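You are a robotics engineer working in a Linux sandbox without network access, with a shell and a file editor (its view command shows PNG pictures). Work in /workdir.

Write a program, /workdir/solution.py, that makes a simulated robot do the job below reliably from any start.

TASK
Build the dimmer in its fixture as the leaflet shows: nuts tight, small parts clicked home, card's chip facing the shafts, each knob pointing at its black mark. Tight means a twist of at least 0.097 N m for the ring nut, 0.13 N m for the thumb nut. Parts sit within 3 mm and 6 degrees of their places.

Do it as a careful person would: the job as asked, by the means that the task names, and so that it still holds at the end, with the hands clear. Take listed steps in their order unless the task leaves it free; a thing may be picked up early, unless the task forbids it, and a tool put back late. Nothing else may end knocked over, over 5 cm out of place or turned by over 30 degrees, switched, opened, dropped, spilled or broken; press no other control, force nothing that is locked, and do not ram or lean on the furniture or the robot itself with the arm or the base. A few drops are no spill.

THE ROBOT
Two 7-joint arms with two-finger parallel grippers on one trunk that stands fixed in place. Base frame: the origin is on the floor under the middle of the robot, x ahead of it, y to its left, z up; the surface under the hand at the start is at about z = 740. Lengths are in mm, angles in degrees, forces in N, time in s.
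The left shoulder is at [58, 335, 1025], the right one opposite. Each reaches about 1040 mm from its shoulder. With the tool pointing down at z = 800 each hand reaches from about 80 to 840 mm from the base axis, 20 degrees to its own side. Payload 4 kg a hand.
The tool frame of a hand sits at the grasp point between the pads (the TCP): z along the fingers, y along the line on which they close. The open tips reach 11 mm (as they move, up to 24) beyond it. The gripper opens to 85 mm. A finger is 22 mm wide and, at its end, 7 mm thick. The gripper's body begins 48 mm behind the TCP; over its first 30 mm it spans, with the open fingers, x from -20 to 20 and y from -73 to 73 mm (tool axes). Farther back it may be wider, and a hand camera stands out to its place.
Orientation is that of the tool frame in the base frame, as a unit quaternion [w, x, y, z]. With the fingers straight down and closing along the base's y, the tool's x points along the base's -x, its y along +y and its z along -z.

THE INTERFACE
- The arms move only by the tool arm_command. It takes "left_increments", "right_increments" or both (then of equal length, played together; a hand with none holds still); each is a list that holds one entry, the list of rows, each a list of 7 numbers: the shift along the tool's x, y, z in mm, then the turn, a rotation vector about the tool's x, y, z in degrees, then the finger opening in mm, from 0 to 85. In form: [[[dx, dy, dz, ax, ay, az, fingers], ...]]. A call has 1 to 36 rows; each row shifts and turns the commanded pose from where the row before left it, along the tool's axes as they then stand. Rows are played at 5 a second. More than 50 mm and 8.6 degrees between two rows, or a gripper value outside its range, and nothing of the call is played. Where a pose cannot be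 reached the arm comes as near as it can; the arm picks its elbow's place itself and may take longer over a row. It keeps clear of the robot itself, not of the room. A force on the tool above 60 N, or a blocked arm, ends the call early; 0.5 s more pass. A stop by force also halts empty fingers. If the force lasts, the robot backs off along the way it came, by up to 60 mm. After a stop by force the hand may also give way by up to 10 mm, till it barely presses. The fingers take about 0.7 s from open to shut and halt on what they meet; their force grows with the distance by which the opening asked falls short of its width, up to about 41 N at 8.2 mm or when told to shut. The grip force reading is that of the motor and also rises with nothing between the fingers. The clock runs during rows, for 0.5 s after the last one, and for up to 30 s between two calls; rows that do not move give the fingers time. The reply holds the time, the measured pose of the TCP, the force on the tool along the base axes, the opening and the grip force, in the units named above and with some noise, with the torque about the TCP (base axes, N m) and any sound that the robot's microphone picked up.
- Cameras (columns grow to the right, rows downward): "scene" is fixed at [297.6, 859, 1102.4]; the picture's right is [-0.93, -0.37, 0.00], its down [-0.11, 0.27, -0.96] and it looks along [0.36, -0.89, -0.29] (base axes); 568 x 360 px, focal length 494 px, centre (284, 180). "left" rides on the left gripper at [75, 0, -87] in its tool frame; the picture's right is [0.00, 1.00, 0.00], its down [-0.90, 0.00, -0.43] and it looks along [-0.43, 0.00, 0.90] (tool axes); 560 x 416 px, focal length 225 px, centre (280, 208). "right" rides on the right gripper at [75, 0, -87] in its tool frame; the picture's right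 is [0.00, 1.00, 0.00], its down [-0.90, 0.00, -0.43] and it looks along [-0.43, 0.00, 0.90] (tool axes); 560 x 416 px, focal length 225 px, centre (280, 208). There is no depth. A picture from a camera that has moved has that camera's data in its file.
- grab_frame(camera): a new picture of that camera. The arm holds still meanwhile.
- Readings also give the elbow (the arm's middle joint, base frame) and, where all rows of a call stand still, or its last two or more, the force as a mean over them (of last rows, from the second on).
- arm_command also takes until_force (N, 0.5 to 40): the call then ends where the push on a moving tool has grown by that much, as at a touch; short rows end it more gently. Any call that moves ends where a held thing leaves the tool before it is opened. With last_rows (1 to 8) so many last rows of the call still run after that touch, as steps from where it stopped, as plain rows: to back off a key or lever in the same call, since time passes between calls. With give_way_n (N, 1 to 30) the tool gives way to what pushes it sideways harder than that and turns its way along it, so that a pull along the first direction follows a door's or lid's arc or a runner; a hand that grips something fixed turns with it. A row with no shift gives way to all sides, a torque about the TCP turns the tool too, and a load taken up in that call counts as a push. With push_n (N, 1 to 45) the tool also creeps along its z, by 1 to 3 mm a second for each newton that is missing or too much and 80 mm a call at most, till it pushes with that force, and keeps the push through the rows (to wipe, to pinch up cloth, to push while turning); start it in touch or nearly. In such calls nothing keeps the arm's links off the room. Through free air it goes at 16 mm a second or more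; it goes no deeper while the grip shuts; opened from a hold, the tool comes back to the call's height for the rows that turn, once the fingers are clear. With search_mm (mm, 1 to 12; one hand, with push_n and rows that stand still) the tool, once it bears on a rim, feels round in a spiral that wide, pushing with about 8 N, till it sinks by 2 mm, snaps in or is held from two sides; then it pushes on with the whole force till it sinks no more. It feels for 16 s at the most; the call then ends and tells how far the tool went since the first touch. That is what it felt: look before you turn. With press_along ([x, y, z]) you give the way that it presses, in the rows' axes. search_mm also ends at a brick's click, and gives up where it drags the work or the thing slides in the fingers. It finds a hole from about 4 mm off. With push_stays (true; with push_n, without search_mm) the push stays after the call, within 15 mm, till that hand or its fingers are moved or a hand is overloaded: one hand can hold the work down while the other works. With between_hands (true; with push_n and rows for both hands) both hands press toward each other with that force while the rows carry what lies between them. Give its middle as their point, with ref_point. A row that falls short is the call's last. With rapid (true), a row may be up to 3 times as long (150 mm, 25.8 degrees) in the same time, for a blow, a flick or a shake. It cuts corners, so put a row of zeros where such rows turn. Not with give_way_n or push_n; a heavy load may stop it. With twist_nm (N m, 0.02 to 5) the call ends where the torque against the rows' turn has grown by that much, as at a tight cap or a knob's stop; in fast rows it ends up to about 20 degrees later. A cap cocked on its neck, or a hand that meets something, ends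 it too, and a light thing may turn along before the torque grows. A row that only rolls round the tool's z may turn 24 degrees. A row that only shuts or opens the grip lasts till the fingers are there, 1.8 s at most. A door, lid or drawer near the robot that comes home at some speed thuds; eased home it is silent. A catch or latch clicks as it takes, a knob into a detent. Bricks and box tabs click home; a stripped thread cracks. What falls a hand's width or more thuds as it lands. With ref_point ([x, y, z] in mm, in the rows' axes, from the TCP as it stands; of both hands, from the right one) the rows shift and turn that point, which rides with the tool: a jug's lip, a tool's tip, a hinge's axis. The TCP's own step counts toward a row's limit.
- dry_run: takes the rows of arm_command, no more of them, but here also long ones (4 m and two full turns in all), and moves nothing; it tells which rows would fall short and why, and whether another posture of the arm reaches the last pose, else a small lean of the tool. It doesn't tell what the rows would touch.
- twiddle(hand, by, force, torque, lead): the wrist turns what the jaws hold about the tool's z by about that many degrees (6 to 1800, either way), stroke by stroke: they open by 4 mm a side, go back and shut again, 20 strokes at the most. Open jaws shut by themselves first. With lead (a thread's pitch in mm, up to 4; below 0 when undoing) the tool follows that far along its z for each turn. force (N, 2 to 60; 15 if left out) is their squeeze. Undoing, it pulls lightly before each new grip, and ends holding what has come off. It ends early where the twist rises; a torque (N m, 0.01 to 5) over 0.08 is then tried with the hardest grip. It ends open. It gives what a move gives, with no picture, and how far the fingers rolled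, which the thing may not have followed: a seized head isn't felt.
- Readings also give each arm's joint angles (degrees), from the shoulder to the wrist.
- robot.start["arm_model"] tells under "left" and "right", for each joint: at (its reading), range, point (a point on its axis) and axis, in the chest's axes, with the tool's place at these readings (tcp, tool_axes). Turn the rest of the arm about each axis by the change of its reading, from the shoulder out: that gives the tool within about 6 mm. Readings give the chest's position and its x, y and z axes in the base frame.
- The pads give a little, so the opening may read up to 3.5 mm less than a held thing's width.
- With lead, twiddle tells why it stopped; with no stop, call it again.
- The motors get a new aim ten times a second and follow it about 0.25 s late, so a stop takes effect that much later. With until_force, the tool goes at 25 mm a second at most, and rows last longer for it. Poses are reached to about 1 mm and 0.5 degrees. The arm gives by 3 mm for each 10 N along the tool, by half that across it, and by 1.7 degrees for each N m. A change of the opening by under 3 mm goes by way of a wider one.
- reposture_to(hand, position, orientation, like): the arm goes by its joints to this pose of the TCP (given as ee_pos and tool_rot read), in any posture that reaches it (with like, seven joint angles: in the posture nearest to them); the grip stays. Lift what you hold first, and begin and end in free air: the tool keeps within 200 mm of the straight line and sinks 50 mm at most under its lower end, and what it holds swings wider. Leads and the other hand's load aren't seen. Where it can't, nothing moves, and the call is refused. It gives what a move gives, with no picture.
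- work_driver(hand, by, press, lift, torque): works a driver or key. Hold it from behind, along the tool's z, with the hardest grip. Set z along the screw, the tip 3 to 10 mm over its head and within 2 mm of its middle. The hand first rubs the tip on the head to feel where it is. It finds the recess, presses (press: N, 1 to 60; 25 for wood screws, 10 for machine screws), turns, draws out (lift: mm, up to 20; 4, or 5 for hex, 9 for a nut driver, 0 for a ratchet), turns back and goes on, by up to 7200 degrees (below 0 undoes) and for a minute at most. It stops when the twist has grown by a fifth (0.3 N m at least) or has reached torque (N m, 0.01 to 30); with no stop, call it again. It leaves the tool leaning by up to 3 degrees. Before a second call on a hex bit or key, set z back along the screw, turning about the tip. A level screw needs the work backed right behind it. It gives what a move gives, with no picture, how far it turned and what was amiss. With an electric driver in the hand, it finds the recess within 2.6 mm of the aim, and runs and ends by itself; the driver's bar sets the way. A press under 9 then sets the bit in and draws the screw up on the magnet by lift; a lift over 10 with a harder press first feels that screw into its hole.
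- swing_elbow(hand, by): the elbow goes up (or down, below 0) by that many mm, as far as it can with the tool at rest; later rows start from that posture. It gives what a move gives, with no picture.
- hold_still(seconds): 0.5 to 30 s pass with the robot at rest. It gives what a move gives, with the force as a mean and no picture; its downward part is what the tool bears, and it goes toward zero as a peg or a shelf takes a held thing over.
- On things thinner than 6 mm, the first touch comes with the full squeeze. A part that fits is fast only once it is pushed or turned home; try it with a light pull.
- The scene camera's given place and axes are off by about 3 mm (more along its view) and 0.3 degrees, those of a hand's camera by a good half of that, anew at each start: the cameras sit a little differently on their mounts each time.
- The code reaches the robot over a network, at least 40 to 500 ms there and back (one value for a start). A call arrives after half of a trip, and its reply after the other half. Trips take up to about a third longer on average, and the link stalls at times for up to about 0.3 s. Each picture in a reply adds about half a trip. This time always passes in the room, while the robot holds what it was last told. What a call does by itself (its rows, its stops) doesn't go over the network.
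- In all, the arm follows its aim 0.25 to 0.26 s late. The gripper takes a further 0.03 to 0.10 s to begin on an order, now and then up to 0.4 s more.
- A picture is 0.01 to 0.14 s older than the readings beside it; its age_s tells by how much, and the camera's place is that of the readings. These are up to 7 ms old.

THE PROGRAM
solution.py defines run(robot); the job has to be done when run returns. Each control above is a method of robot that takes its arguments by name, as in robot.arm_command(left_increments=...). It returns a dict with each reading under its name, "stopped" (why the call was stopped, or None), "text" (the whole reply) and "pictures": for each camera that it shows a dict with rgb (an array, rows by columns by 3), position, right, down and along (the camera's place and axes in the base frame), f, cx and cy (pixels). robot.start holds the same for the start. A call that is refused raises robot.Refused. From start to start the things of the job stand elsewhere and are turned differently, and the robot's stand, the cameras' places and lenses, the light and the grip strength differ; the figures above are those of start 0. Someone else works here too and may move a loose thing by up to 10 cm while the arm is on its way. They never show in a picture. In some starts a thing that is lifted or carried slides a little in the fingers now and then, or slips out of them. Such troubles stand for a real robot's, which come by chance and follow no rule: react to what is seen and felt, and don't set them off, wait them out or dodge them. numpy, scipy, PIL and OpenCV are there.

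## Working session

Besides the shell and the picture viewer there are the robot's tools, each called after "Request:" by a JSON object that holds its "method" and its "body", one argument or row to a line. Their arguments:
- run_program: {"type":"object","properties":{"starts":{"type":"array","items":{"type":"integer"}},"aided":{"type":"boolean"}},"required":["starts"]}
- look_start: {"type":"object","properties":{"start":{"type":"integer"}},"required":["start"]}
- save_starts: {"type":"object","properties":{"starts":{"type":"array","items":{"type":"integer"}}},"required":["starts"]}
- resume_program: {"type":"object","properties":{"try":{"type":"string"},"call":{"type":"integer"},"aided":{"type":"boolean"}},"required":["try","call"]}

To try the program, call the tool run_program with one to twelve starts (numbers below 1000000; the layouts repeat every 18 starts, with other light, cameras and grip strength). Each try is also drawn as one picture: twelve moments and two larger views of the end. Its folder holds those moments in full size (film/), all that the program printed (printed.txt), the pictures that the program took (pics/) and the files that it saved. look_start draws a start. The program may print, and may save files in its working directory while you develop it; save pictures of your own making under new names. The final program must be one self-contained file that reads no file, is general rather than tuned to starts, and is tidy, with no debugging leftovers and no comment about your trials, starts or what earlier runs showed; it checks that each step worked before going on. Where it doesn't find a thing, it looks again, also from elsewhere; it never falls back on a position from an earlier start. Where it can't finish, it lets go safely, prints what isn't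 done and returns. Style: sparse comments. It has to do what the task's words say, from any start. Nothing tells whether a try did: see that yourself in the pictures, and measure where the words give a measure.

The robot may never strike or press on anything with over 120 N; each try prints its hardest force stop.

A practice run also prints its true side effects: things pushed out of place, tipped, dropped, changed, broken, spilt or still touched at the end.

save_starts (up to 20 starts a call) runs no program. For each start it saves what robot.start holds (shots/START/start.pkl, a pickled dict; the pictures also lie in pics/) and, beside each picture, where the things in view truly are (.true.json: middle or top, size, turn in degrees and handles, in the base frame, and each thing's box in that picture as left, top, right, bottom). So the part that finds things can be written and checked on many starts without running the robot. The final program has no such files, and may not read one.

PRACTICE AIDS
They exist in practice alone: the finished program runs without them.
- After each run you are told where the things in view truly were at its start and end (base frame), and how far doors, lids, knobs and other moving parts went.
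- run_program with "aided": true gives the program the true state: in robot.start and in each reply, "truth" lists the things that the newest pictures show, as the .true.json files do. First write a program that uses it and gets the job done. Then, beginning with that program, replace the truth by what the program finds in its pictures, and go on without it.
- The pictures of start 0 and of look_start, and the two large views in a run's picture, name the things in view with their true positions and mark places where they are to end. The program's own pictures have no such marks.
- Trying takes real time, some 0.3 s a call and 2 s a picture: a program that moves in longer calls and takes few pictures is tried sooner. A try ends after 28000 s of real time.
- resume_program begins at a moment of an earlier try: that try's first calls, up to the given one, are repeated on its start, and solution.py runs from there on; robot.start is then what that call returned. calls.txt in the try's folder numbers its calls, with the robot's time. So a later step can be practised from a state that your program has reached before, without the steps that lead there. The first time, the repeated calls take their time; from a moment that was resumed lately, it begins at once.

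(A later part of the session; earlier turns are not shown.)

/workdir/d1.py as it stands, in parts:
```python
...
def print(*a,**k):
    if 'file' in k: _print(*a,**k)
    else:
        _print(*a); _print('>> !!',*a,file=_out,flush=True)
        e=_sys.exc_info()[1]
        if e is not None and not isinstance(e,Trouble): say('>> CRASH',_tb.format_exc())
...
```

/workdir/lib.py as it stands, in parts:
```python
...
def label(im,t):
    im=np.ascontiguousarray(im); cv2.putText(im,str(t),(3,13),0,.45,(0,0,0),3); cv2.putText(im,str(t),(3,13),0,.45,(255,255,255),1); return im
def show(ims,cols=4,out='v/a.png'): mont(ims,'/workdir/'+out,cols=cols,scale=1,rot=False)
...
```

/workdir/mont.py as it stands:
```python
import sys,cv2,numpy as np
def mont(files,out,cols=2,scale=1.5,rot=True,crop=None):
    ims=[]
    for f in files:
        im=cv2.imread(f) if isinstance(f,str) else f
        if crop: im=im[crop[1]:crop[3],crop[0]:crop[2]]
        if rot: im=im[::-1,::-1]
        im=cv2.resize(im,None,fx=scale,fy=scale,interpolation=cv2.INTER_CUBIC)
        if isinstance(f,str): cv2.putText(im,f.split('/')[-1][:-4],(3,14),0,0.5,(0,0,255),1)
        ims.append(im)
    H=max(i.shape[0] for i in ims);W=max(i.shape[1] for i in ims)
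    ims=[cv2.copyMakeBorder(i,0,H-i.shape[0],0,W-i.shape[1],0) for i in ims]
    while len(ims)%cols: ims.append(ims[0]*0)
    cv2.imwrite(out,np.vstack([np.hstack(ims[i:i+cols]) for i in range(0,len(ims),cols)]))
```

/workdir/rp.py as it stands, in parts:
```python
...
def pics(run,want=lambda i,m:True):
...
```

```bash
cd /workdir && sed -n 361,700p src/f_job.py; cat src/z_dev.py; cat d1.py; cat m21.py
```

```text
            # A fuse that fell back may lie askew on its holder; it shows well only on the bench.
            unsure = kind is fuse_kind and kind in self.in_tray and self.wary
            self.take(arm, seen, plan.grip)
            if plan.then:
                arm = self.hand_over(plan)
            if unsure or plan.then and kind is not card_kind:
                self.set_aside(arm)
            elif plan is direct:
                return plan.then or plan
            else:
                self.put_down(arm, plan.goal)
        raise Trouble(f"the {kind.name} could not be picked up")

    def approach(self, plan, thing):
        """Hovers over the part and returns it as it now stands, unless that calls for another plan."""
        arm, kind, tool = plan.arm, thing.kind, thing.pose @ plan.grip.tool
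        up = max(42, self.middle[2] + 56 + tip_depth(plan.grip.width) - tool[2, 3])
        hover, opening = arm.eased(shifted(tool, Z * up)), min(plan.grip.width + 24, 85)
        self.travel(arm, hover, opening)
        seen = self.look_closely(arm, thing)
        if seen is None:
            self.dismissed += [thing.pose] if thing.score < 0.7 or self.wary and kind not in IN_TRAY else []
            return None
        if abs(seen.pose[2, 2]) > 0.9 and kind.period < 360 and (seen.fall or kind.shape is not KNOB):
            turn = wrap(heading(thing.pose[:3, 0]) - heading(seen.pose[:3, 0]))
            seen.pose = turned(seen.pose, [180 * round(turn / 180) if kind.period else turn])[0]
        if apart(seen.ground, thing.ground) > 12 or np.linalg.norm(rotvec(inv(thing.pose) @ seen.pose)) > 15:
            return None
        if arm.error(hover)[0] > 5:
            self.travel(arm, hover, opening)
        return seen

    def grasp(self, arm, thing, grip, way=Z):
        """Comes in against the direction way and shuts the fingers on the part."""
        tool, opening = thing.pose @ grip.tool, grip.width + SPARE
        tips = apply(tool, Z * tip_depth(grip.width)) @ way - 11 * abs(tool[:3, 0] @ way)
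        clear = min((apply(thing.pose, thing.kind.shape.skin) @ way).max() - tips + 4, (arm.at - tool[:3, 3]) @ way)
        arm.go(arm.eased(shifted(tool, way * clear), REACH + 2), fingers=opening, speed=5, rest=3, until_force=6)
        if not arm.reply["stopped"]:
            arm.settle(tool, 0.9, 2, speed=5, until_force=5)
        if arm.error(tool)[0] > 2.5:
            raise Trouble(f"the fingers did not get round the {thing.kind.name}")
        arm.grip(0)
        slack = {fuse_kind: 1.2, cover_kind: 5}.get(thing.kind, 2)
        if not grip.width - min(slack, 2.5) < arm.width < grip.width + slack:
            width = arm.width
            arm.grip(max(opening, width + RELEASE))
            raise Trouble(f"the fingers closed to {width} mm on the {thing.kind.name}")
        miss = apply(inv(arm.now), tool[:3, 3]) * (1, 0, 1)
        arm.load = Thing(thing.kind, pose(miss) @ inv(grip.tool), fall=thing.fall if thing.lies else 0)
        arm.held = arm.width

    def take(self, arm, thing, grip):
        self.in_tray.discard(thing.kind)
        self.grasp(arm, thing, grip)
        self.fallen_rings = [T for T in self.fallen_rings if apart(T, thing.pose) > 25]
        self.loose = [other for other in self.loose if other is not thing]
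        arm.go(shifted(arm.aim, Z * 12), speed=4)
        self.check_grip(arm)

    def check_grip(self, arm):
        if arm.load and (arm.width < arm.held - 2.5 or "left the tool" in (arm.reply["stopped"] or "")):
            raise Trouble(f"the {arm.load.kind.name} slipped in the fingers or out of them")

    def hand_over(self, plan):
        giver, taker, grip = plan.arm, plan.then.arm, plan.then.grip
        self.travel(giver, plan.goal @ inv(giver.load.pose))
        giver.settle(plan.goal @ inv(giver.load.pose), speed=15)
        self.check_grip(giver)
        thing = Thing(giver.load.kind, giver.now @ giver.load.pose)
        self.travel_alone(taker, shifted(thing.pose @ grip.tool, thing.pose[:3, 2] * 50), grip.width + SPARE)
        self.grasp(taker, thing, grip, thing.pose[:3, 2])
        self.let_go(giver, 50, -giver.now[:3, 2])
        self.check_grip(taker)
        return taker

    def set_aside(self, arm):
        """Puts the held part on a free piece of bench, or the upright card back into its slot."""
        thing, others = Thing(arm.load.kind, arm.now @ arm.load.pose, fall=arm.load.fall), self.obstacles()
        slotted = thing.kind is card_kind and not thing.fall
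        slots = [tray.pose @ IN_TRAY[card_kind] for tray in others if tray.kind is tray_kind and slotted]
        for T in itertools.chain(slots, (spot @ thing.rest for spot in self.free_spots(thing))):
            if posture_cost(arm, T @ inv(arm.load.pose), arm.held + SPARE, others) < 14:
                self.put_down(arm, T)
                self.in_tray |= {card_kind} if any(T is slot for slot in slots) else set()
                return
        raise Trouble(f"there is no free place for the {thing.kind.name}")

    def put_down(self, arm, T):
        tool = T @ inv(arm.load.pose)
        self.travel(arm, tool)
        arm.go(shifted(tool, Z * 14), speed=5, until_force=4)
        if not arm.reply["stopped"]:
            arm.go(shifted(tool, -Z * 10), speed=1.5, until_force=3)
        self.note([arm.load.kind.at_rest(T, self.middle[2])])
        self.let_go(arm)

    def let_go(self, arm, far=45, way=Z, aside=None):
        arm.load = None
        arm.grip(min(arm.width + RELEASE, 85))
        if aside is not None:
            arm.go(shifted(arm.aim, aside), rest=2)
        arm.go(shifted(arm.aim, way * 6), arm.eased(shifted(arm.aim, way * far), REACH + 2), speed=10, rest=3)

    # ------------------------------------------------------------ fitting

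    def see_load(self, arm):
        """Finds out whether the part has slid or turned in the fingers."""
        view = arm.look()
        kind, T = arm.load.kind, view.tool @ arm.load.pose
        frame = flat(*apply(view.tool, Z * 18), heading(cross(view.tool[:3, 1], Z)))
        tipped = [frame @ pose(R=rot(Y * a)) @ inv(frame) @ T for a in (range(-8, 9) if kind.large else [0])]
        U = sweep(kind.shape, tipped, -np.outer(np.arange(0, 12 if kind.large else 6, 0.5), Z), [view])[0]
        loose = (1, 0, 4, 0, 3, 0.5) if kind.large else (0.3, 0, 4, 0, 0, 0)
        U = fit(kind.shape, T, [view], loose, frame=frame, start=U)
        gain = support(kind.shape, U, [view])[0] - support(kind.shape, T, [view])[0]
        if kind.large and gain > -0.05 or kind is not fuse_kind and gain > 0.15 and T[2, 3] - U[2, 3] > 2.5:
            arm.load.pose = inv(view.tool) @ U
        if kind.shape is KNOB:
            angle, clearly = pointer(view, view.tool @ arm.load.pose)
            if clearly > 0.2 and abs(wrap(angle - heading(T[:3, 0]))) > 3.5:
                raise Trouble(f"the {kind.name} points another way than it did")

    def insert(self, arm, step, seat):
        """Brings the held part onto its seat, a nut onto its thread, the fuse into the mouth of its clips."""
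        self.travel(arm, seat @ inv(arm.load.pose))
        for attempt, aside in enumerate((0, 0, 1.5, -1.5, 3, -3) if step.kind is fuse_kind else (0, 0, 0)):
            arm.settle(arm.eased(shifted(seat @ inv(arm.load.pose), Z * (step.rim + 9)), REACH + 2), 1.5, 2,
                       speed=5, until_force=5)
            self.check_grip(arm)
            self.see_load(arm)
            tool = shifted(seat, X * aside) @ inv(arm.load.pose)
            arm.settle(arm.eased(shifted(tool, Z * (step.rim + 3)), REACH + 4), 0.6, 3, speed=3)
            if step.rim > 40:
                arm.go(shifted(tool, Z * 30), speed=4, until_force=4, rest=2)
            arm.go(shifted(tool, -Z * 2.5), speed=1.5, until_force=4)
            self.check_grip(arm)
            if step.kind is ring_kind and not attempt and arm.at[2] < tool[2, 3] + 2:
                arm.load.turn_over()
                raise Trouble(f"the {step.name} slid over its thread: it is upside down")
            sunk = tool[2, 3] + step.thread + (5.3 if step.kind is fuse_kind else 1.5)
            if not self.heard(*CLICKS) and step.kind is not fuse_kind and (step.push or arm.at[2] > sunk):
                arm.play([arm.still()] * 3, push_n=step.push or 9, search_mm=2.5 + 1.5 * attempt,
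                         press_along=[float(v) for v in -arm.now[2, :3]])
                self.check_grip(arm)
            if self.heard(*CLICKS) or arm.at[2] < sunk:
                return
            arm.go(shifted(arm.aim, Z * (tool[2, 3] + step.rim + 4 - arm.aim[2, 3])), speed=4)
        raise Trouble(f"the {step.name} did not go into its place")

    def seats(self, step):
        seat = self.frame @ next(thing for thing in self.built if thing.kind is step.base).pose @ step.seat
        return turned(seat, range(0, 360, 360 if step.kind.shape is KNOB else step.kind.period or 15))

    def place(self, step, plan):
        kind, arm, seat = step.kind, plan.arm, plan.arm.fixture @ inv(self.frame) @ plan.goal
        self.listen_anew()
        self.insert(arm, step, seat)
        # The back of a finger at the fuse's end would brush the card and pull it out.
        self.let_go(arm, aside=-Y * RELEASE / 2 if kind is fuse_kind else None)
        if kind.large:
            view, others = arm.look(), self.assembly(arm)
            seat = fit(kind.shape, seat, [view], (0.5, 0.5, 0, 0, 0, 0.3), others=others)
            if support(kind.shape, seat, [view], others)[0] < 0.45:
                raise Trouble(f"the {step.name} does not sit as it should")
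        self.built.append(Thing(kind, inv(arm.fixture) @ seat))
        self.placed, self.rolled = True, 0.0

    def unplace(self):
        self.built.pop()
        self.placed = False

    def press_home(self, step):
        """Presses on the part with the shut finger tips, and tells whether it is home."""
        arm, p = self.handiest(self.built[STEPS.index(step) + 1].pose)
        tool = arm.over(p + Z * step.top, 180, 0)
        self.travel(arm, arm.eased(shifted(tool, Z * 45)), 0)
        arm.settle(shifted(tool, Z * 10), speed=5, until_force=5)
        self.listen_anew()
        arm.go(shifted(tool, -Z * 4), speed=1.5, until_force=3)
        if arm.reply["stopped"] and not self.heard(*CLICKS):
            arm.go(shifted(tool, -Z * (GIVE * step.push + 3)), speed=1.5, until_force=step.push)
        home = self.heard(*CLICKS) or abs(arm.at[2] - tool[2, 3]) < 1.5
        arm.go(shifted(arm.aim, Z * 8), speed=4)
        arm.go(arm.eased(shifted(tool, Z * 45), REACH + 2), speed=10, rest=3)
        arm.grip(40)
        return home

    def shows_part(self):
        """Whether the last part's colour is seen in its place, if need be from several sides."""
        thing = self.built[-1]
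        arm, p = self.handiest(thing.pose)
        shares = (silhouette(view, thing.kind, arm.fixture @ thing.pose) or 0
                  for view in itertools.chain([arm.look()], self.look_round(arm, p, 90)))
        return any(share > (0.15 if thing.kind.shape is LENS else 0.35) for share in shares)

    def screw_down(self, step):
        """Turns a nut till the twist has twice risen to well over the least that is asked."""
        arm, p = self.handiest(self.built[-1].pose)
        width, yaw, full = step.kind.grips[0].width, arm.bearing(p) + 255, 360 * step.thread / step.pitch
        p, stiff, stops = p + Z * (2.5 if step.kind is ring_kind else 4.5), False, 0
        self.travel(arm, arm.eased(arm.over(p + Z * 45, yaw, width)), width + SPARE)
        for stroke in range(12):
            up = max(step.thread - step.pitch * self.rolled / 360, 1.0)
            arm.settle(arm.over(p + Z * up, yaw, width), 0.7, 3, fingers=width + SPARE, speed=5, until_force=5)
            if arm.reply["stopped"]:
                raise Trouble(f"the fingers did not get round the {step.name}")
            if not stroke:
                margin = float(np.clip(arm.grip(0)[arm.name + "_grasp_force"] / 22, 1.25, 1.5))
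                if abs(arm.width - width) > 2:
                    self.unplace()
                    raise Trouble(f"the {step.name} is not on its thread")
                arm.grip(width + SPARE)
            crossed = stiff and self.rolled < 0.7 * full
            way, turn = (-1, 150) if crossed else (1, 60 if stiff else 900 if self.rolled < full + 360 else 360)
            reply = arm.read(self.robot.twiddle(hand=arm.name, by=way * turn, lead=way * step.pitch,
                                                torque=step.torque * margin))
            arm.aim, arm.fingers = arm.now, min(arm.width, 85)
            self.rolled += way * abs(reply["fingers rolled"])
            stiff = not crossed and any(words in (reply["stopped"] or "") for words in ("torque asked", "too hard"))
            if stiff:
                stops += 1
            elif self.rolled < full:
                stops = 0
            else:
                margin = max(margin - 0.05, 1.1)  # weak fingers slip before the twist gets that high
            if stops > 1:
                return self.let_go(arm)
        raise Trouble(f"the {step.name} did not come tight")

    def check_pointer(self, step):
        """A fitted knob cannot be turned: one that is off its mark is pulled off and set on anew."""
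        seat = self.built[-1].pose
        arm, p = self.handiest(seat)
        readings = (pointer(view, arm.fixture @ seat) for view in self.look_round(arm, p, 70))
        angle = next((angle for angle, clearly in readings if clearly > 0.2), None)
        if angle is None:
            raise Trouble(f"the pointer of the {step.name} was not seen")
        off = wrap(angle - heading((arm.fixture @ seat)[:3, 0]))
        if abs(off) < 4.8:
            return
        seat, others = turned(seat, [off])[0], self.assembly(self.arms[0])[:-1]
        plan = choose(self.arms, step.kind.grips, self.frame @ seat, self.seats(step), others, others)
        if plan.arm:
            arm, knob = plan.arm, Thing(step.kind, plan.arm.fixture @ seat)
            self.travel(arm, arm.eased(shifted(knob.pose @ plan.grip.tool, Z * 42)), plan.grip.width + SPARE)
            self.grasp(arm, knob, plan.grip)
            self.listen_anew()
            arm.go(shifted(arm.aim, Z * 8), speed=2, until_force=25, rest=2)
            if self.heard("pop"):
                self.unplace()
                arm.go(shifted(arm.aim, Z * (step.rim + 4)), speed=2)
                self.place(step, plan)
            else:
                arm.go(knob.pose @ plan.grip.tool, speed=1.5, until_force=15, rest=2)
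                self.let_go(arm)
        raise Trouble(f"the {step.name} was {off:.0f} degrees off its mark")

    def do(self, step):
        if not self.placed:
            self.place(step, self.fetch(step.kind, self.seats(step)))
        popped = self.heard("pop")
        if step.thread:
            self.screw_down(step)
        elif step.push:
            home = self.heard(*CLICKS) or self.press_home(step)
            if not self.shows_part():
< truncated 27 characters >e()
                raise Trouble(f"the {step.name} is not in its place")
            if not home:
                raise Trouble(f"the {step.name} did not click home")
        if popped or self.heard("pop"):
            self.mend(step)
        if step.kind.shape is KNOB:
            self.check_pointer(step)
        self.placed, self.dismissed = False, []

    def mend(self, step):
        """Something has popped out of its catch: presses on each part that lies open."""
        for earlier in itertools.takewhile(lambda earlier: not earlier.kind.large, STEPS[STEPS.index(step)::-1]):
            if earlier.push and not self.press_home(earlier):
                raise Trouble(f"the {earlier.name} has come loose")

    # ------------------------------------------------------------ recovering

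    def back_off(self):
        """Puts down what a hand still holds, and raises the hands."""
        for arm in self.arms:
            if arm.load and arm.grip(0)[arm.name + "_width"] < 1.2:
                arm.load = None
        for arm in sorted(self.arms, key=lambda arm: arm.load is not None):
            if arm.load:
                arm.held = arm.width
                arm.go(arm.eased(shifted(arm.aim, Z * 5), REACH + 2), speed=4)
            elif arm.at[2] < self.middle[2] + 110 or self.other(arm).load:
                self.let_go(arm, 35, -arm.now[:3, 2] if self.other(arm).load else Z)
            if arm.cramped:
                arm.go_home()
            if arm.load:
                self.set_aside(arm)
        self.loose = []

    def persist(self, name, action, *arguments):
        """Tries an action a few times, backing off after each failure."""
        for attempt in range(8):
            self.wary = attempt > 0
            try:
                if self.wary:
                    self.back_off()
                return action(*arguments)
            except Exception as trouble:
                print(f"{name}: {trouble}")
        raise Trouble(f"gave up on the {name}")

    def withdraw(self):
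        try:
            self.back_off()
            self.both_to(PARK)
        except Exception as trouble:
            print(f"withdrawing: {trouble}")
            for arm in self.arms:
                if arm.load:
                    arm.go(shifted(arm.aim, Z * (self.middle[2] - arm.at[2])), speed=4, until_force=3)
                self.let_go(arm, 60)


def run(robot):
    job, left = Job(robot), list(STEPS)
    try:
        job.persist("fixture", job.find_fixture)
        while left:
            job.persist(left[0].name, job.do, left[0])
            left.pop(0)
    except Trouble as trouble:
        print(f"{trouble}; not done:", ", ".join(step.name for step in left))
    job.withdraw()
import pickle as _pk, os as _os, time as _tm
np.set_printoptions(precision=2, suppress=True, linewidth=200)
_out = open('out.txt', 'w')
def say(*a): print(*a, file=_out, flush=True)
def six(T): return np.concatenate([T[:3, 3], rotvec(T)])
class Recorder:
    def __init__(s, robot, n=0):
        s.robot, s.start, s.Refused, s.n, s.pics = robot, robot.start, robot.Refused, n, 0
        s.file = open('calls.pkl', 'wb'); _pk.dump(('start', {}, robot.start), s.file); s.file.flush(); s.truth = {}
    def __getattr__(s, name):
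        def call(**kw):
            try: r = getattr(s.robot, name)(**kw)
            except s.Refused as e:
                say('   REFUSED', name, e); _pk.dump((name, kw, str(e)), s.file); raise
            s.n += 1
            keep = dict(r)
            if r.get('pictures'): keep['pictures'] = {c: {**p, 'rgb': cv2.imencode('.png', p['rgb'][..., ::-1])[1]} for c, p in r['pictures'].items()}
            _pk.dump((name, kw, keep), s.file); s.file.flush()
            opt = ' '.join(f'{k[0]}{len(v[0])}' if k.endswith('increments') else f'{k}={v}' for k, v in kw.items() if k not in ('position', 'orientation'))
            line = f'   #{s.n} {name[:3]} {opt}'
            if name == 'grab_frame': line += f' pic{s.pics}'; s.pics += 1
            hands = [h for h in ('left', 'right') if h + '_increments' in kw or kw.get('hand') == h]
            if 't' in r:
                line += f" t={r['t']}"
                for h in hands if len(hands) == 1 else []: line += f" {r[h+'_ee_pos']} F{r[h+'_force']} w{r[h+'_width']} g{r[h+'_grasp_force']}"
            if r.get('stopped'): line += ' STOP ' + str(r['stopped'])
            extra = [l for l in r.get('text', '').split('\n') if l.strip() and not l.startswith(('left_', 'right_', 't:', 'chest', 'left ', 'right ')) and l != r.get('stopped') and l not in str(r.get('stopped'))]
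            if name != 'grab_frame' and extra: line += ' | ' + ' | '.join(extra)
            say(line.replace('the force on the tool changed by as much as was asked', 'force').replace("; the commanded pose now lies on the row's line, as far along as the tool got", ' [line]').replace('; the commanded pose is now the measured one', ' [meas]').replace('stopped in ', '').replace(' (right hand)', '').replace(' (left hand)', ''))
            return r
        return call
import traceback as _tb, sys as _sys
_STARTS=[[526.8,242.2,1015.7],[432.0,157.5,1065.4],[521.7,151.5,1026.2],[489.4,236.3,1033.3],[504.6,201.8,1012.1],[508.2,192.6,1049.0],[425.1,632.6,1044.0],[474.8,264.2,1067.3],[478.9,256.8,1081.9],[429.9,162.4,1075.6],[442.1,126.4,1050.9],[489.4,236.1,1051.0],[470.6,271.4,1080.8],[486.9,241.4,1034.9],[466.1,279.4,1067.6],[516.3,169.4,1030.0],[515.1,173.5,993.0],[498.4,216.3,1058.8]]
MODES={}
_mode={}
_truth=[None]
def _tname(n): return n.replace(' lamp','').replace('blue relay','relay').replace('dimmer ','').replace('red driver ','').replace('ceramic ','')
def _cmp(kind,T):
    c=apply(T,(kind.shape.bounds[0]+kind.shape.bounds[1])/2)
    L=[t for t in _truth[0] or [] if _tname(t['name'])==kind.name]
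    if not L: return ''
    t=min(L,key=lambda t:np.linalg.norm(c-t['centre']))
    y=wrap(t['yaw']+(-135 if kind.shape is KNOB else 90)-heading(T[:3,0]))
    return f" TRUE d={np.round(t['centre']-c,1)} yaw={y if kind.period or kind.shape is KNOB else 0:.0f} tilt={t.get('tilt')}"
def _wrap(cls,name,after=None,before=None):
    f=getattr(cls,name)
    def g(*a,**k):
        t0=_tm.process_time(); b=before(*a,**k) if before else None
        r=f(*a,**k)
        if after: after(r,b,_tm.process_time()-t0,*a,**k)
        return r
    setattr(cls,name,g)
def _look2(self):
    r=self.robot.grab_frame(camera=self.name); _truth[0]=r.get('truth'); picture=r['pictures'][self.name]
    self.eye.mounts = self.eye.mounts[-14:] + [inv(self.now) @ camera_pose(picture)]
    v=View(self.eye, picture, self.width); self.last=v
    _pk.dump(('meta',dict(arm=self.name,errors=self.eye.errors,mount=self.eye.mount,width=self.width,fixture=self.fixture,now=self.now,load=self.load and (self.load.kind.name,self.load.pose),
        built=[(t.kind.name,t.pose) for t in _job[0].built],loose=[(t.kind.name,t.pose,t.score) for t in _job[0].loose],caller=[f.name for f in _tb.extract_stack() if f.name not in ('g','_look2','<listcomp>','<genexpr>')][-3:]),None),self.robot.file); self.robot.file.flush()
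    return v
Arm.look=_look2
_job=[None]
def _th(t): return (t.kind.name,*map(int,t.at[:2]),int(t.score*100))+((f'fall{t.fall}',) if t.fall else ())
def _pl(p): return f'cost={p.cost:.1f}'+(f' {p.arm.name} w={p.grip.width:.1f} lean={between(p.grip.tool[:3,2],-Z):.0f}' if p.arm else ' NONE')+(' then '+_pl(p.then) if p.then else '')
_wrap(Job,'calibrate',lambda r,b,dt,j,a,T: say('>> cal',a.name,r,six(a.fixture),a.eye.errors))
_wrap(Job,'survey',lambda r,b,dt,j,w: say('>> survey',w.name,f'{dt:.0f}s',[_th(t) for t in j.loose]))
_wrap(Job,'fallen',lambda r,b,dt,j,k,v,n: say('>> fallen',k.name,f'{dt:.0f}s',[str(_th(t))+_cmp(k,t.pose) for t in r]))
_wrap(Job,'look_closely',lambda r,b,dt,j,a,t: say('>> hover',a.name,t.kind.name,f'{dt:.1f}s',None if r is None else f'{six(inv(t.pose)@r.pose)[[0,1,2,5]]} s={r.score:.2f} fall={r.fall}'+_cmp(t.kind,r.pose)))
_wrap(Job,'plan_stop',lambda r,b,dt,j,t,g: say('>> STOP plan',f'{dt:.0f}s',_pl(r),r.arm and six(r.goal)))
_wrap(Job,'approach',before=lambda j,p,t: say('>> plan',_th(t),_pl(p)))
_wrap(Job,'grasp',lambda r,b,dt,j,a,t,g,*w: say('>> grasp',a.name,t.kind.name,t.at,f'w={a.width} g={a.reply[a.name+"_grasp_force"]} yaw={a.split(t.pose@g.tool)[1]:.0f} stretch={a.stretch(t.pose@g.tool):.0f}'))
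_wrap(Job,'see_load',lambda r,b,dt,j,a: say('>> inhand',a.load.pose[:3,3]-b[:3,3],rotvec(a.load.pose@inv(b)),'sup %.2f %d'%support(a.load.kind.shape,a.last.tool@a.load.pose,[a.last]),_cmp(a.load.kind,a.last.tool@a.load.pose)),lambda j,a:a.load.pose.copy())
_wrap(Job,'insert',lambda r,b,dt,j,a,s,T: say('>> insert',s.name,j.heard(*CLICKS),(a.now@a.load.pose)[:3,3]-T[:3,3],f"{a.reply['t']-b:.0f}s"),lambda j,a,*x:a.reply['t'])
_wrap(Job,'press_home',lambda r,b,dt,j,s: say('>> press_home',s.name,r))
_wrap(Job,'shows_part',lambda r,b,dt,j: say('>> shows',r,_cmp(j.built[-1].kind,j.arms[0].fixture@j.built[-1].pose)))
_wrap(Job,'screw_down',lambda r,b,dt,j,s: say('>> screwed',s.name,j.rolled))
_wrap(Job,'hand_over',before=lambda j,p: say('>> HANDOVER',six(p.goal)))
_wrap(Job,'put_down',before=lambda j,a,T,*f: say('>> put_down',a.name,a.load.kind.name,six(T)))
_wrap(Job,'check_pointer',lambda r,b,dt,j,s: say('>> aimed',_cmp(s.kind,j.frame@j.built[-1].pose)))
_wrap(Job,'do',before=lambda j,s: say('>> ====',s.name,'t=',max(a.reply['t'] for a in j.arms),'call',j.robot.n,_tm.strftime('%H:%M:%S'),f'cpu={_tm.process_time():.0f}'))
_rng=np.random.default_rng(5)
def _drop(r,b,dt,j,a,t,g):
    d=_mode.get('drop',{})
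    key=[k for k in d if k in t.kind.name]
    if key:
        tilt,high=d.pop(key[0]); say('>> DROP',t.kind.name,tilt,high)
        tip=apply(a.aim,Z*20); ax=a.aim[:3,1]*np.sign(cross(a.aim[:3,1],-Z)@unit(tip-a.shoulder))
        T=pose(tip+Z*high,rot(ax*tilt))@pose(-tip)@a.aim
        a.go(shifted(a.aim,Z*high),T,speed=15,rest=2); a.grip(a.width+14); a.go(shifted(a.aim,Z*40),rest=3); a.go(pose(a.aim[:3,3],rot(-ax*tilt)@a.aim[:3,:3]),fingers=0,rest=4); j.check_grip(a)
_wrap(Job,'take',_drop)
def _tip(j,thing):
    here,spots,best=j.obstacles(thing),list(j.free_spots(Thing(thing.kind,thing.ground@thing.kind.rests[1],fall=1)))[:32],Plan()
    end=pose(R=rot(Y*(80 if thing.rest[2,2]<.9 else 75)))@(thing.kind.rests[1+thing.kind.falls.index(SIDE)] if thing.fall else thing.rest); end=shifted(end,Z*(7-apply(end,thing.kind.shape.skin)[:,2].min()))
    for T in [thing.pose] if thing.fall else turned(thing.pose,range(0,360,thing.kind.period or 45)):
        plan=choose(j.arms,corner_grips(thing) if thing.lies or not thing.fall else on_floor(thing,grips(AXIS,17.4,3,1,(0,180),45)),T,[s@end for s in spots],here,here)
        if plan.cost<best.cost: best,thing.pose=plan,T
    say('>> DEV tip',_th(thing),_pl(best))
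    seen=j.approach(best,thing)
    if seen is None: return
    if not seen.fall: seen.pose=flat(*seen.at,heading(thing.pose[:3,0]))
    j.take(best.arm,seen,best.grip); j.put_down(best.arm,best.goal); return 1
def _invert(j,kind,goals):
    key=[k for k in _mode.get('invert',[]) if k in kind.name]
    if not key: return
    _mode['invert'].remove(key[0]); n=0; at=None
    try:
        for _ in range(6):
            if not j.candidates(kind): j.survey(kind)
            thing=min(j.candidates(kind),key=lambda t:apart(t.pose,goals[0] if at is None else at))
            if thing.inverted or n==(1 if 'side' in _mode and key[0] in _mode['side'] else 2): break
            if kind.shape is KNOB and not thing.fall: thing.pose=flat(*thing.at,0); _a=j.approach; j.approach=lambda p,t:(j.travel(p.arm,p.arm.eased(shifted(t.pose@p.grip.tool,Z*45)),45),j.look_closely(p.arm,t))[1]
            if _tip(j,thing): n+=1; at=j.loose[-1].pose
            j.__dict__.pop('approach',None)
    except Exception: say('>> DEV failed',_tb.format_exc()[-300:]); j.__dict__.pop('approach',None)
    j.back_off(); j.fallen_rings=[]; say('>> DEV done')
    if at is not None: _near[0]=at
_near=[None]
_cand=Job.candidates
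def _cand2(j,kind):
    c=_cand(j,kind)
    return ([t for t in c if apart(t.pose,_near[0])<40] or c) if _near[0] is not None else c
Job.candidates=_cand2
_wrap(Job,'fetch',lambda *a:_near.__setitem__(0,None),_invert)
_wrap(Job,'plan_tipping',lambda r,b,dt,j,t: say('>> TIP plan',f'{dt:.0f}s',_pl(r),r.arm and six(r.goal)))
_wrap(Arm,'go_home',lambda r,b,dt,a: say('>> HOME',a.name,a.joints))
_init=Job.__init__
def _init2(s,r): _init(s,r); _job[0]=s
Job.__init__=_init2
_print=print
def print(*a,**k):
    if 'file' in k: _print(*a,**k)
    else:
        _print(*a); _print('>> !!',*a,file=_out,flush=True)
        e=_sys.exc_info()[1]
        if e is not None and not isinstance(e,Trouble): say('>> CRASH',_tb.format_exc())
_run=run
def run(robot):
    global _rng
    n=int(np.argmin(np.linalg.norm(np.array(_STARTS)-robot.start['left_ee_pos'],axis=1))); _mode.update(MODES.get(n,{})); say('>> layout',n,_mode)
    if 'skip' in _mode: STEPS[:]=[s for s in STEPS if not any(w in s.name for w in _mode['skip'])]
    if 'loose' in _mode: Job.screw_down=lambda j,s:None
    if 'misaim' in _mode:
        def wrong(r,b,dt,j,a,t,g):
            if t.kind.shape is KNOB: a.load.pose=a.load.pose@flat(0,0,0,-_mode['misaim'].pop())
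        _wrap(Job,'take',wrong)
    if 'drop' in _mode or 'invert' in _mode:
        def persist(j,name,action,*args):
            for attempt in range(6):
                j.wary=attempt>0
                try:
                    if attempt: j.back_off()
                    return action(*args)
                except (Trouble,j.robot.Refused) as trouble: say('>> !!',name,trouble)
                except Exception: say('>> CRASH',_tb.format_exc())
            say('>> !! SKIPPED',name)
            if args[0].kind.large: raise Trouble('large')
            j.back_off()
            if j.placed: j.placed=False
            else: STEPS.remove(args[0])
        Job.persist=persist
    try: _run(Recorder(robot))
    except Exception: say('>> CRASH',_tb.format_exc())
    say('>> END',_tm.strftime('%H:%M:%S'),f'cpu={_tm.process_time():.0f}')
def _m(cols,p,**kw):
    keys=['relay','card','thumb','ring',cols[0]+' lens',cols[1]+' lens',cols[0]+' knob',cols[1]+' knob','fuse']
    skip=['right thumb']+[c+' channel' for c in CHANNELS if c!=cols[2]]+[c+w for c in cols[2:] for w in(' lens',' knob')]
    return {'skip':skip,'loose':1,'drop':{k:q for k,q in zip(keys,p) if q},**kw}
_S=['card','fuse','right thumb','lens','green channel','blue channel','green knob','blue knob']
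MODES={0:{'skip':_S,'loose':1,'invert':['relay','thumb','ring','ring','red knob']},
       3:{'skip':_S,'loose':1,'invert':['relay','thumb','ring','ring','yellow knob']},
       9:{'skip':_S+['relay'],'loose':1,'invert':['ring','ring','red knob'],'side':['ring']},
       13:_m(['red','green','blue','yellow'],[None,None,(55,70),(40,90),(55,70),None,(45,70),None,None]),
       7:{'skip':('lens','relay','card','fuse','right thumb','red channel','green channel','blue channel'),'misaim':[0,0,0,0,0,0,0,0,-40,0,12,0,-5]}}
```

```bash
cd /workdir && cat lg.sh raw.sh && ./lg.sh 021_start17 | head -50; ./raw.sh 021_start17 20 62 230; cat rp.py lib.py
```

```text
#!/bin/bash
# lg.sh RUN [pattern]
grep -h -E "^>>|^Trace|^  File|Error" /workdir/runs/$1/out.txt | grep -E "${2:-.}" | sed -e 's/^>> //' -e 's/  */ /g' -e 's/\[ /[/g' -e 's/ \]/]/g' | cut -c1-${3:-220}
#!/bin/bash
# raw.sh RUN FROM TO [width]
sed -n "/$2/,/$3/p" /workdir/runs/$1/out.txt | sed -e 's/press_along=\[[^]]*\]//' -e 's/  */ /g' -e 's/, / /g' -e 's/\[ /[/g' -e 's/it sank and bears again or is held from two sides/sank/' -e 's/tool went since the first touch://' -e 's/until_force/uf/' -e 's/ gra camera=[a-z]*//' | grep -v "^>> survey" | cut -c1-${4:-170}
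layout 17 {}
cal left True [639.82 39.36 740.39 -0.04 0.05 0.07] [-1.12 0.37 -3.24 -0.15 0.3 -0.08 0.04]
cal right True [639.27 39.88 740.22 -0.05 0.02 -0.04] [0.07 -0.16 -2.1 0.04 0.04 -0.11 -0.22]
==== board t= 47.1 call 18 04:32:31 cpu=3
survey board 6s [('tray', 639, -230, 84), ('cover', 731, 89, 70), ('board', 518, 43, 66), ('ring nut', 595, 314, 100), ('green lens', 828, 11, 100), ('yellow knob', 758, 390, 100), ('red knob', 686, 303, 95), ('yellow le
plan ('board', 518, 43, 66) cost=2.0 left w=16.5 lean=0
hover left board 0.4s [0.22 -0.19 -0. 0.23] s=0.65 fall=0 TRUE d=[0.4 0.9 -0.8] yaw=0 tilt=0
grasp left board [518.64 43.09 740.3] w=16.9 g=40.7 yaw=100 stretch=524
!! board: the board slipped in the fingers or out of them
put_down left board [539.54 -200.38 740.3 0. 0. 0.]
!! board: the board slipped in the fingers or out of them
==== board t= 101.2 call 40 04:33:30 cpu=11
!! board: no board was found
==== board t= 155.3 call 58 04:34:31 cpu=25
!! board: no board was found
==== board t= 212.1 call 76 04:35:29 cpu=38
!! board: no board was found
==== board t= 270.1 call 94 04:36:34 cpu=53
!! board: no board was found
==== board t= 326.5 call 112 04:37:38 cpu=66
!! board: no board was found
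==== board t= 383.9 call 130 04:38:43 cpu=79
!! board: no board was found
!! gave up on the board; not done: board, relay, card, fuse, cover, left thumb nut, right thumb nut, ring nut of the red channel, ring nut of the yellow channel, ring nut of the green channel, ring nut of the blue channe
END 04:39:56 cpu=93
 #1 arm r30 t=7.3 [520.4 -359.9 900.7] F[0.2 0.3 0.9] w85.1 g0.0
 #2 arm l19 t=11.8 [670.1 91.3 834.8] F[-0.5 0.5 -0.6] w85.4 g0.0
 #3 pic0
 #4 arm l9 t=14.5 [660.3 90.3 850.2] F[-0.9 -0.7 0.1] w85.4 g0.0
 #5 pic1
 #6 arm l17 t=18.8 [629.6 79.8 851.2] F[-0.2 -0.6 -0.8] w85.4 g0.0
 #10 arm l21 t=28.7 [520.1 439.7 898.6] F[-0.3 -0.4 -0.7] w85.4 g0.0
 #11 arm r31 t=35.6 [670.0 -10.5 834.4] F[-0.6 -0.6 -0.3] w85.1 g0.1
 #12 pic4
 #13 arm r9 t=38.3 [660.1 -9.8 850.1] F[0.3 0.1 -0.8] w85.1 g0.1
 #14 pic5
 #15 arm r18 t=42.8 [630.0 -1.1 850.0] F[-0.1 0.1 0.0] w85.1 g0.0
 #16 pic6
 #17 arm r17 t=47.1 [609.6 -10.4 849.7] F[-0.7 -1.3 -0.5] w85.1 g0.0
 #18 pic7
>> cal right True [639.27 39.88 740.22 -0.05 0.02 -0.04] [0.07 -0.16 -2.1 0.04 0.04 -0.11 -0.22]
>> ==== board t= 47.1 call 18 04:32:31 cpu=3
 #19 arm l30 r30 t=54.5
 #20 pic8
 #21 pic9
 #22 arm l30 r30 t=61.7
 #23 pic10
 #24 pic11
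 #26 arm l19 t=76.3 [504.6 60.9 820.6] F[-0.6 -0.8 -0.4] w39.8 g0.1
 #27 pic12
>> hover left board 0.4s [0.22 -0.19 -0. 0.23] s=0.65 fall=0 TRUE d=[0.4 0.9 -0.8] yaw=0 tilt=0
 #28 arm l4 uf=6 t=78.3 [504.2 61.9 817.8] F[0.2 0.1 -0.1] w25.1 g0.1
 #29 arm l11 uf=5 t=81.2 [505.1 62.1 778.8] F[-0.2 -0.4 -0.2] w25.1 g0.0
>> put_down left board [539.54 -200.38 740.3 0. 0. 0. ]
 #39 arm l22 t=100.2 [582.1 -33.2 858.4] F[-4.4 1.2 3.5] w0.2 g30.7 STOP row 10: the held thing left the tool [meas]
>> !! board: the board slipped in the fingers or out of them
 #40 arm l2 t=101.2 [582.3 -32.7 858.3] F[-3.6 2.4 4.4] w0.2 g30.9
>> ==== board t= 101.2 call 40 04:33:30 cpu=11
 #41 arm l29 r29 t=109.4
 #42 pic13
 #43 pic14
 #44 arm l30 r30 t=116.6
 #45 pic15
 #46 pic16
 #47 arm l34 r34 t=130.3
 #48 pic17
 #49 pic18
 #50 arm l33 r33 t=138.2
 #51 pic19
 #52 pic20
 #53 arm l27 r27 t=148.2
 #54 pic21
 #55 pic22
 #56 arm l30 r30 t=155.3
 #57 pic23
 #58 pic24
>> !! board: no board was found
>> ==== board t= 155.3 call 58 04:34:31 cpu=25
 #59 arm l33 r33 t=167.2
 #60 pic25
 #61 pic26
 #62 arm l30 r30 t=174.3
 #71 arm l27 r27 t=205.0
 #72 pic33
 #73 pic34
 #74 arm l30 r30 t=212.1
 #75 pic35
 #76 pic36
>> !! board: no board was found
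>> ==== board t= 212.1 call 76 04:35:29 cpu=38
 #77 arm l33 r33 t=223.7
 #78 pic37
 #79 pic38
 #80 arm l30 r30 t=230.9
 #81 pic39
 #82 pic40
 #83 arm l34 r34 t=244.6
 #84 pic41
 #85 pic42
 #86 arm l33 r33 t=252.4
 #87 pic43
 #88 pic44
 #89 arm l27 r27 t=262.9
 #120 pic65
 #121 pic66
 #122 arm l33 r33 t=367.3
 #123 pic67
 #124 pic68
 #125 arm l27 r27 t=376.7
 #126 pic69
 #127 pic70
 #128 arm l30 r30 t=383.9
 #129 pic71
 #130 pic72
>> !! board: no board was found
>> ==== board t= 383.9 call 130 04:38:43 cpu=79
 #131 arm l33 r33 t=395.3
 #132 pic73
 #133 pic74
 #134 arm l30 r30 t=402.4
 #135 pic75
 #136 pic76
 #137 arm l34 r34 t=415.8
 #138 pic77
 #139 pic78
 #140 arm l33 r33 t=423.6
 #141 pic79
 #142 pic80
 #143 arm l27 r27 t=433.0
 #144 pic81
 #145 pic82
 #146 arm l30 r30 t=440.3
 #147 pic83
 #148 pic84
>> !! board: no board was found
>> !! gave up on the board; not done: board relay card fuse cover left thumb nut right thumb nut ring nut of the red channel ring nut of the yellow channel ring nut of the green channel ring nut of the blue channel red lens yellow
 #149 arm l20 r20 t=449.7
>> END 04:39:56 cpu=93
from lib import *
KN={k.name:k for k in (fixture_kind,tray_kind,cover_kind,board_kind,card_kind,fuse_kind,*SMALL)}
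def tname(n): return n.replace(' lamp','').replace('blue relay','relay').replace('dimmer ','').replace('red driver ','').replace('ceramic ','')
def calls(run):
    f=open(f'/workdir/runs/{run}/calls.pkl','rb')
    while 1:
        try: yield pickle.load(f)
        except (EOFError,pickle.UnpicklingError): return
def pics(run,want=lambda i,m:True):
    i=-1; n=-1
    for name,kw,r in calls(run):
        if name=='meta':
            if want(i,kw):
                p=dict(last['pictures'][kw['arm']]); p['rgb']=cv2.imdecode(p['rgb'],1)[...,::-1]
                e=Eye.__new__(Eye); e.mounts=[kw['mount']]; e.errors=kw['errors']
                v=View(e,p,kw['width']); v.i=i; v.n=n; v.meta=kw; v.truth=last.get('truth') or []; v.F=kw['fixture']; v.caller=kw['caller']; v.run=run
                if v.F is not None:
                    v.built=[Thing(KN[k],v.F@T) for k,T in kw['built']]; v.loose=[Thing(KN[k],T,s) for k,T,s in kw['loose']]
                    v.large=v.built+[t for t in v.loose if t.kind.shape.radius>50]
                v.load=kw['load'] and Thing(KN[kw['load'][0]],v.tool@kw['load'][1])
                yield v
        else:
            n+=1
            if name=='grab_frame': i+=1; last=r
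def true(v,kind,near):
    L=[t for t in v.truth if tname(t['name'])==kind.name]
    return min(L,key=lambda t:np.linalg.norm(near-t['centre']),default=None)
PAL=np.array([(255,0,255),(255,255,255),(0,0,0),(90,90,90),(0,0,255),(0,128,255),(0,255,255),(0,200,0),(255,0,0),(200,150,100)],np.uint8)
def labs(v,u,r=30,size=200):
    x,y=np.maximum(np.asarray(u).astype(int)-r,0); return cv2.resize(PAL[v.labels[y:y+2*r,x:x+2*r]],(size,size),interpolation=0)
def crop(v,u,r=30,size=200,items=None):
    return draw(v,items or [(KNOB,flat(0,0,0))],size,box=(*(u-r),*(u+r)),plain=not items)
"""dev: loads src into one namespace + drawing"""
import glob,pickle,os,sys,time
for _f in sorted(glob.glob('/workdir/src/[a-y]*.py')): exec(compile(open(_f).read(),_f,'exec'))
from mont import mont
np.set_printoptions(precision=2,suppress=True,linewidth=160)
def draw(view,items,size=420,pad=12,box=None,others=(),plain=False):
    V=[view.visible(s,T,others) for s,T in items]
    u=np.vstack([v[1] for v in V]); n=np.vstack([v[2] for v in V])
    if box is None:
        uu=u if len(u) else np.vstack([view.project(apply(T,s.points)) for s,T in items])
        lo=uu.min(0)-pad; hi=uu.max(0)+pad
    else: lo,hi=np.array(box[:2],float),np.array(box[2:],float)
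    s=size/max(hi-lo); W,H=((hi-lo)*s).astype(int)
    im=cv2.warpAffine(np.ascontiguousarray(view.rgb[...,::-1]),np.array([[s,0,-lo[0]*s],[0,s,-lo[1]*s]]),(int(W),int(H)),flags=cv2.INTER_CUBIC)
    if not plain:
      for a,b in zip((u-lo)*s,n[:,::-1]*(1,-1)): cv2.line(im,tuple(((a-1.5*b)*8).astype(int)),tuple(((a+1.5*b)*8).astype(int)),(255,0,255),1,cv2.LINE_AA,3)
    return im
def label(im,t):
    im=np.ascontiguousarray(im); cv2.putText(im,str(t),(3,13),0,.45,(0,0,0),3); cv2.putText(im,str(t),(3,13),0,.45,(255,255,255),1); return im
def show(ims,cols=4,out='v/a.png'): mont(ims,'/workdir/'+out,cols=cols,scale=1,rot=False)
def six(T): return np.concatenate([T[:3,3],rotvec(T)])
```

```bash
cd /workdir && grep -n -E "^ *#(3[0-9]) " runs/021_start17/out.txt | cut -c1-220; cat > t60.py <<'E'
from rp import *
V=list(pics('021_start17',lambda i,m:13<=i<=24))
ims=[label(v.rgb[...,::-1].copy(),v.i) for v in V[:6]]
show(ims,3)
for t in V[0].truth:
    if 'board' in t['name']: print(t)
E
python t60.py
```

```text
37:   #30 arm l4 until_force=5 t=82.6 [505.2, 61.1, 779.1] F[0.3, -0.1, 0.1] w25.1 g0.1
38:   #31 arm l2 t=83.8 [505.3, 61.2, 779.2] F[0.9, -0.6, 0.3] w16.9 g40.7
40:   #32 arm l3 t=85.1 [505.6, 60.8, 789.9] F[0.0, 0.4, -1.0] w16.9 g41.4
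41:   #33 arm l16 t=89.0 [630.1, 59.2, 848.2] F[-0.5, 0.5, -0.9] w16.9 g40.0
42:   #34 arm l10 until_force=5 t=91.2 [630.3, 58.7, 823.0] F[0.3, 0.5, 1.0] w6.0 g39.3 STOP row 7: force [line]
44:   #35 arm l2 t=92.2 [630.4, 58.6, 823.0] F[-0.6, 1.1, 1.2] w6.0 g38.9
45:   #36 arm r2 t=93.2 [519.1, -358.6, 900.4] F[0.7, 0.4, -0.8] w85.1 g0.1
46:   #37 arm r7 t=95.2 [519.5, -358.8, 935.9] F[0.4, 0.4, -1.2] w85.1 g0.0
47:   #38 arm l2 t=96.3 [629.7, 59.5, 827.4] F[0.8, 0.1, -1.2] w6.0 g39.3
49:   #39 arm l22 t=100.2 [582.1, -33.2, 858.4] F[-4.4, 1.2, 3.5] w0.2 g30.7 STOP row 10: the held thing left the tool [meas]
{'name': 'dimmer board', 'centre': [552.0, -28.0, 773.0], 'size': [170.0, 48.0, 49.0], 'yaw': -34.0, 'tilt': 6, 'foot_top_z': [740.0, 805.0]}
```

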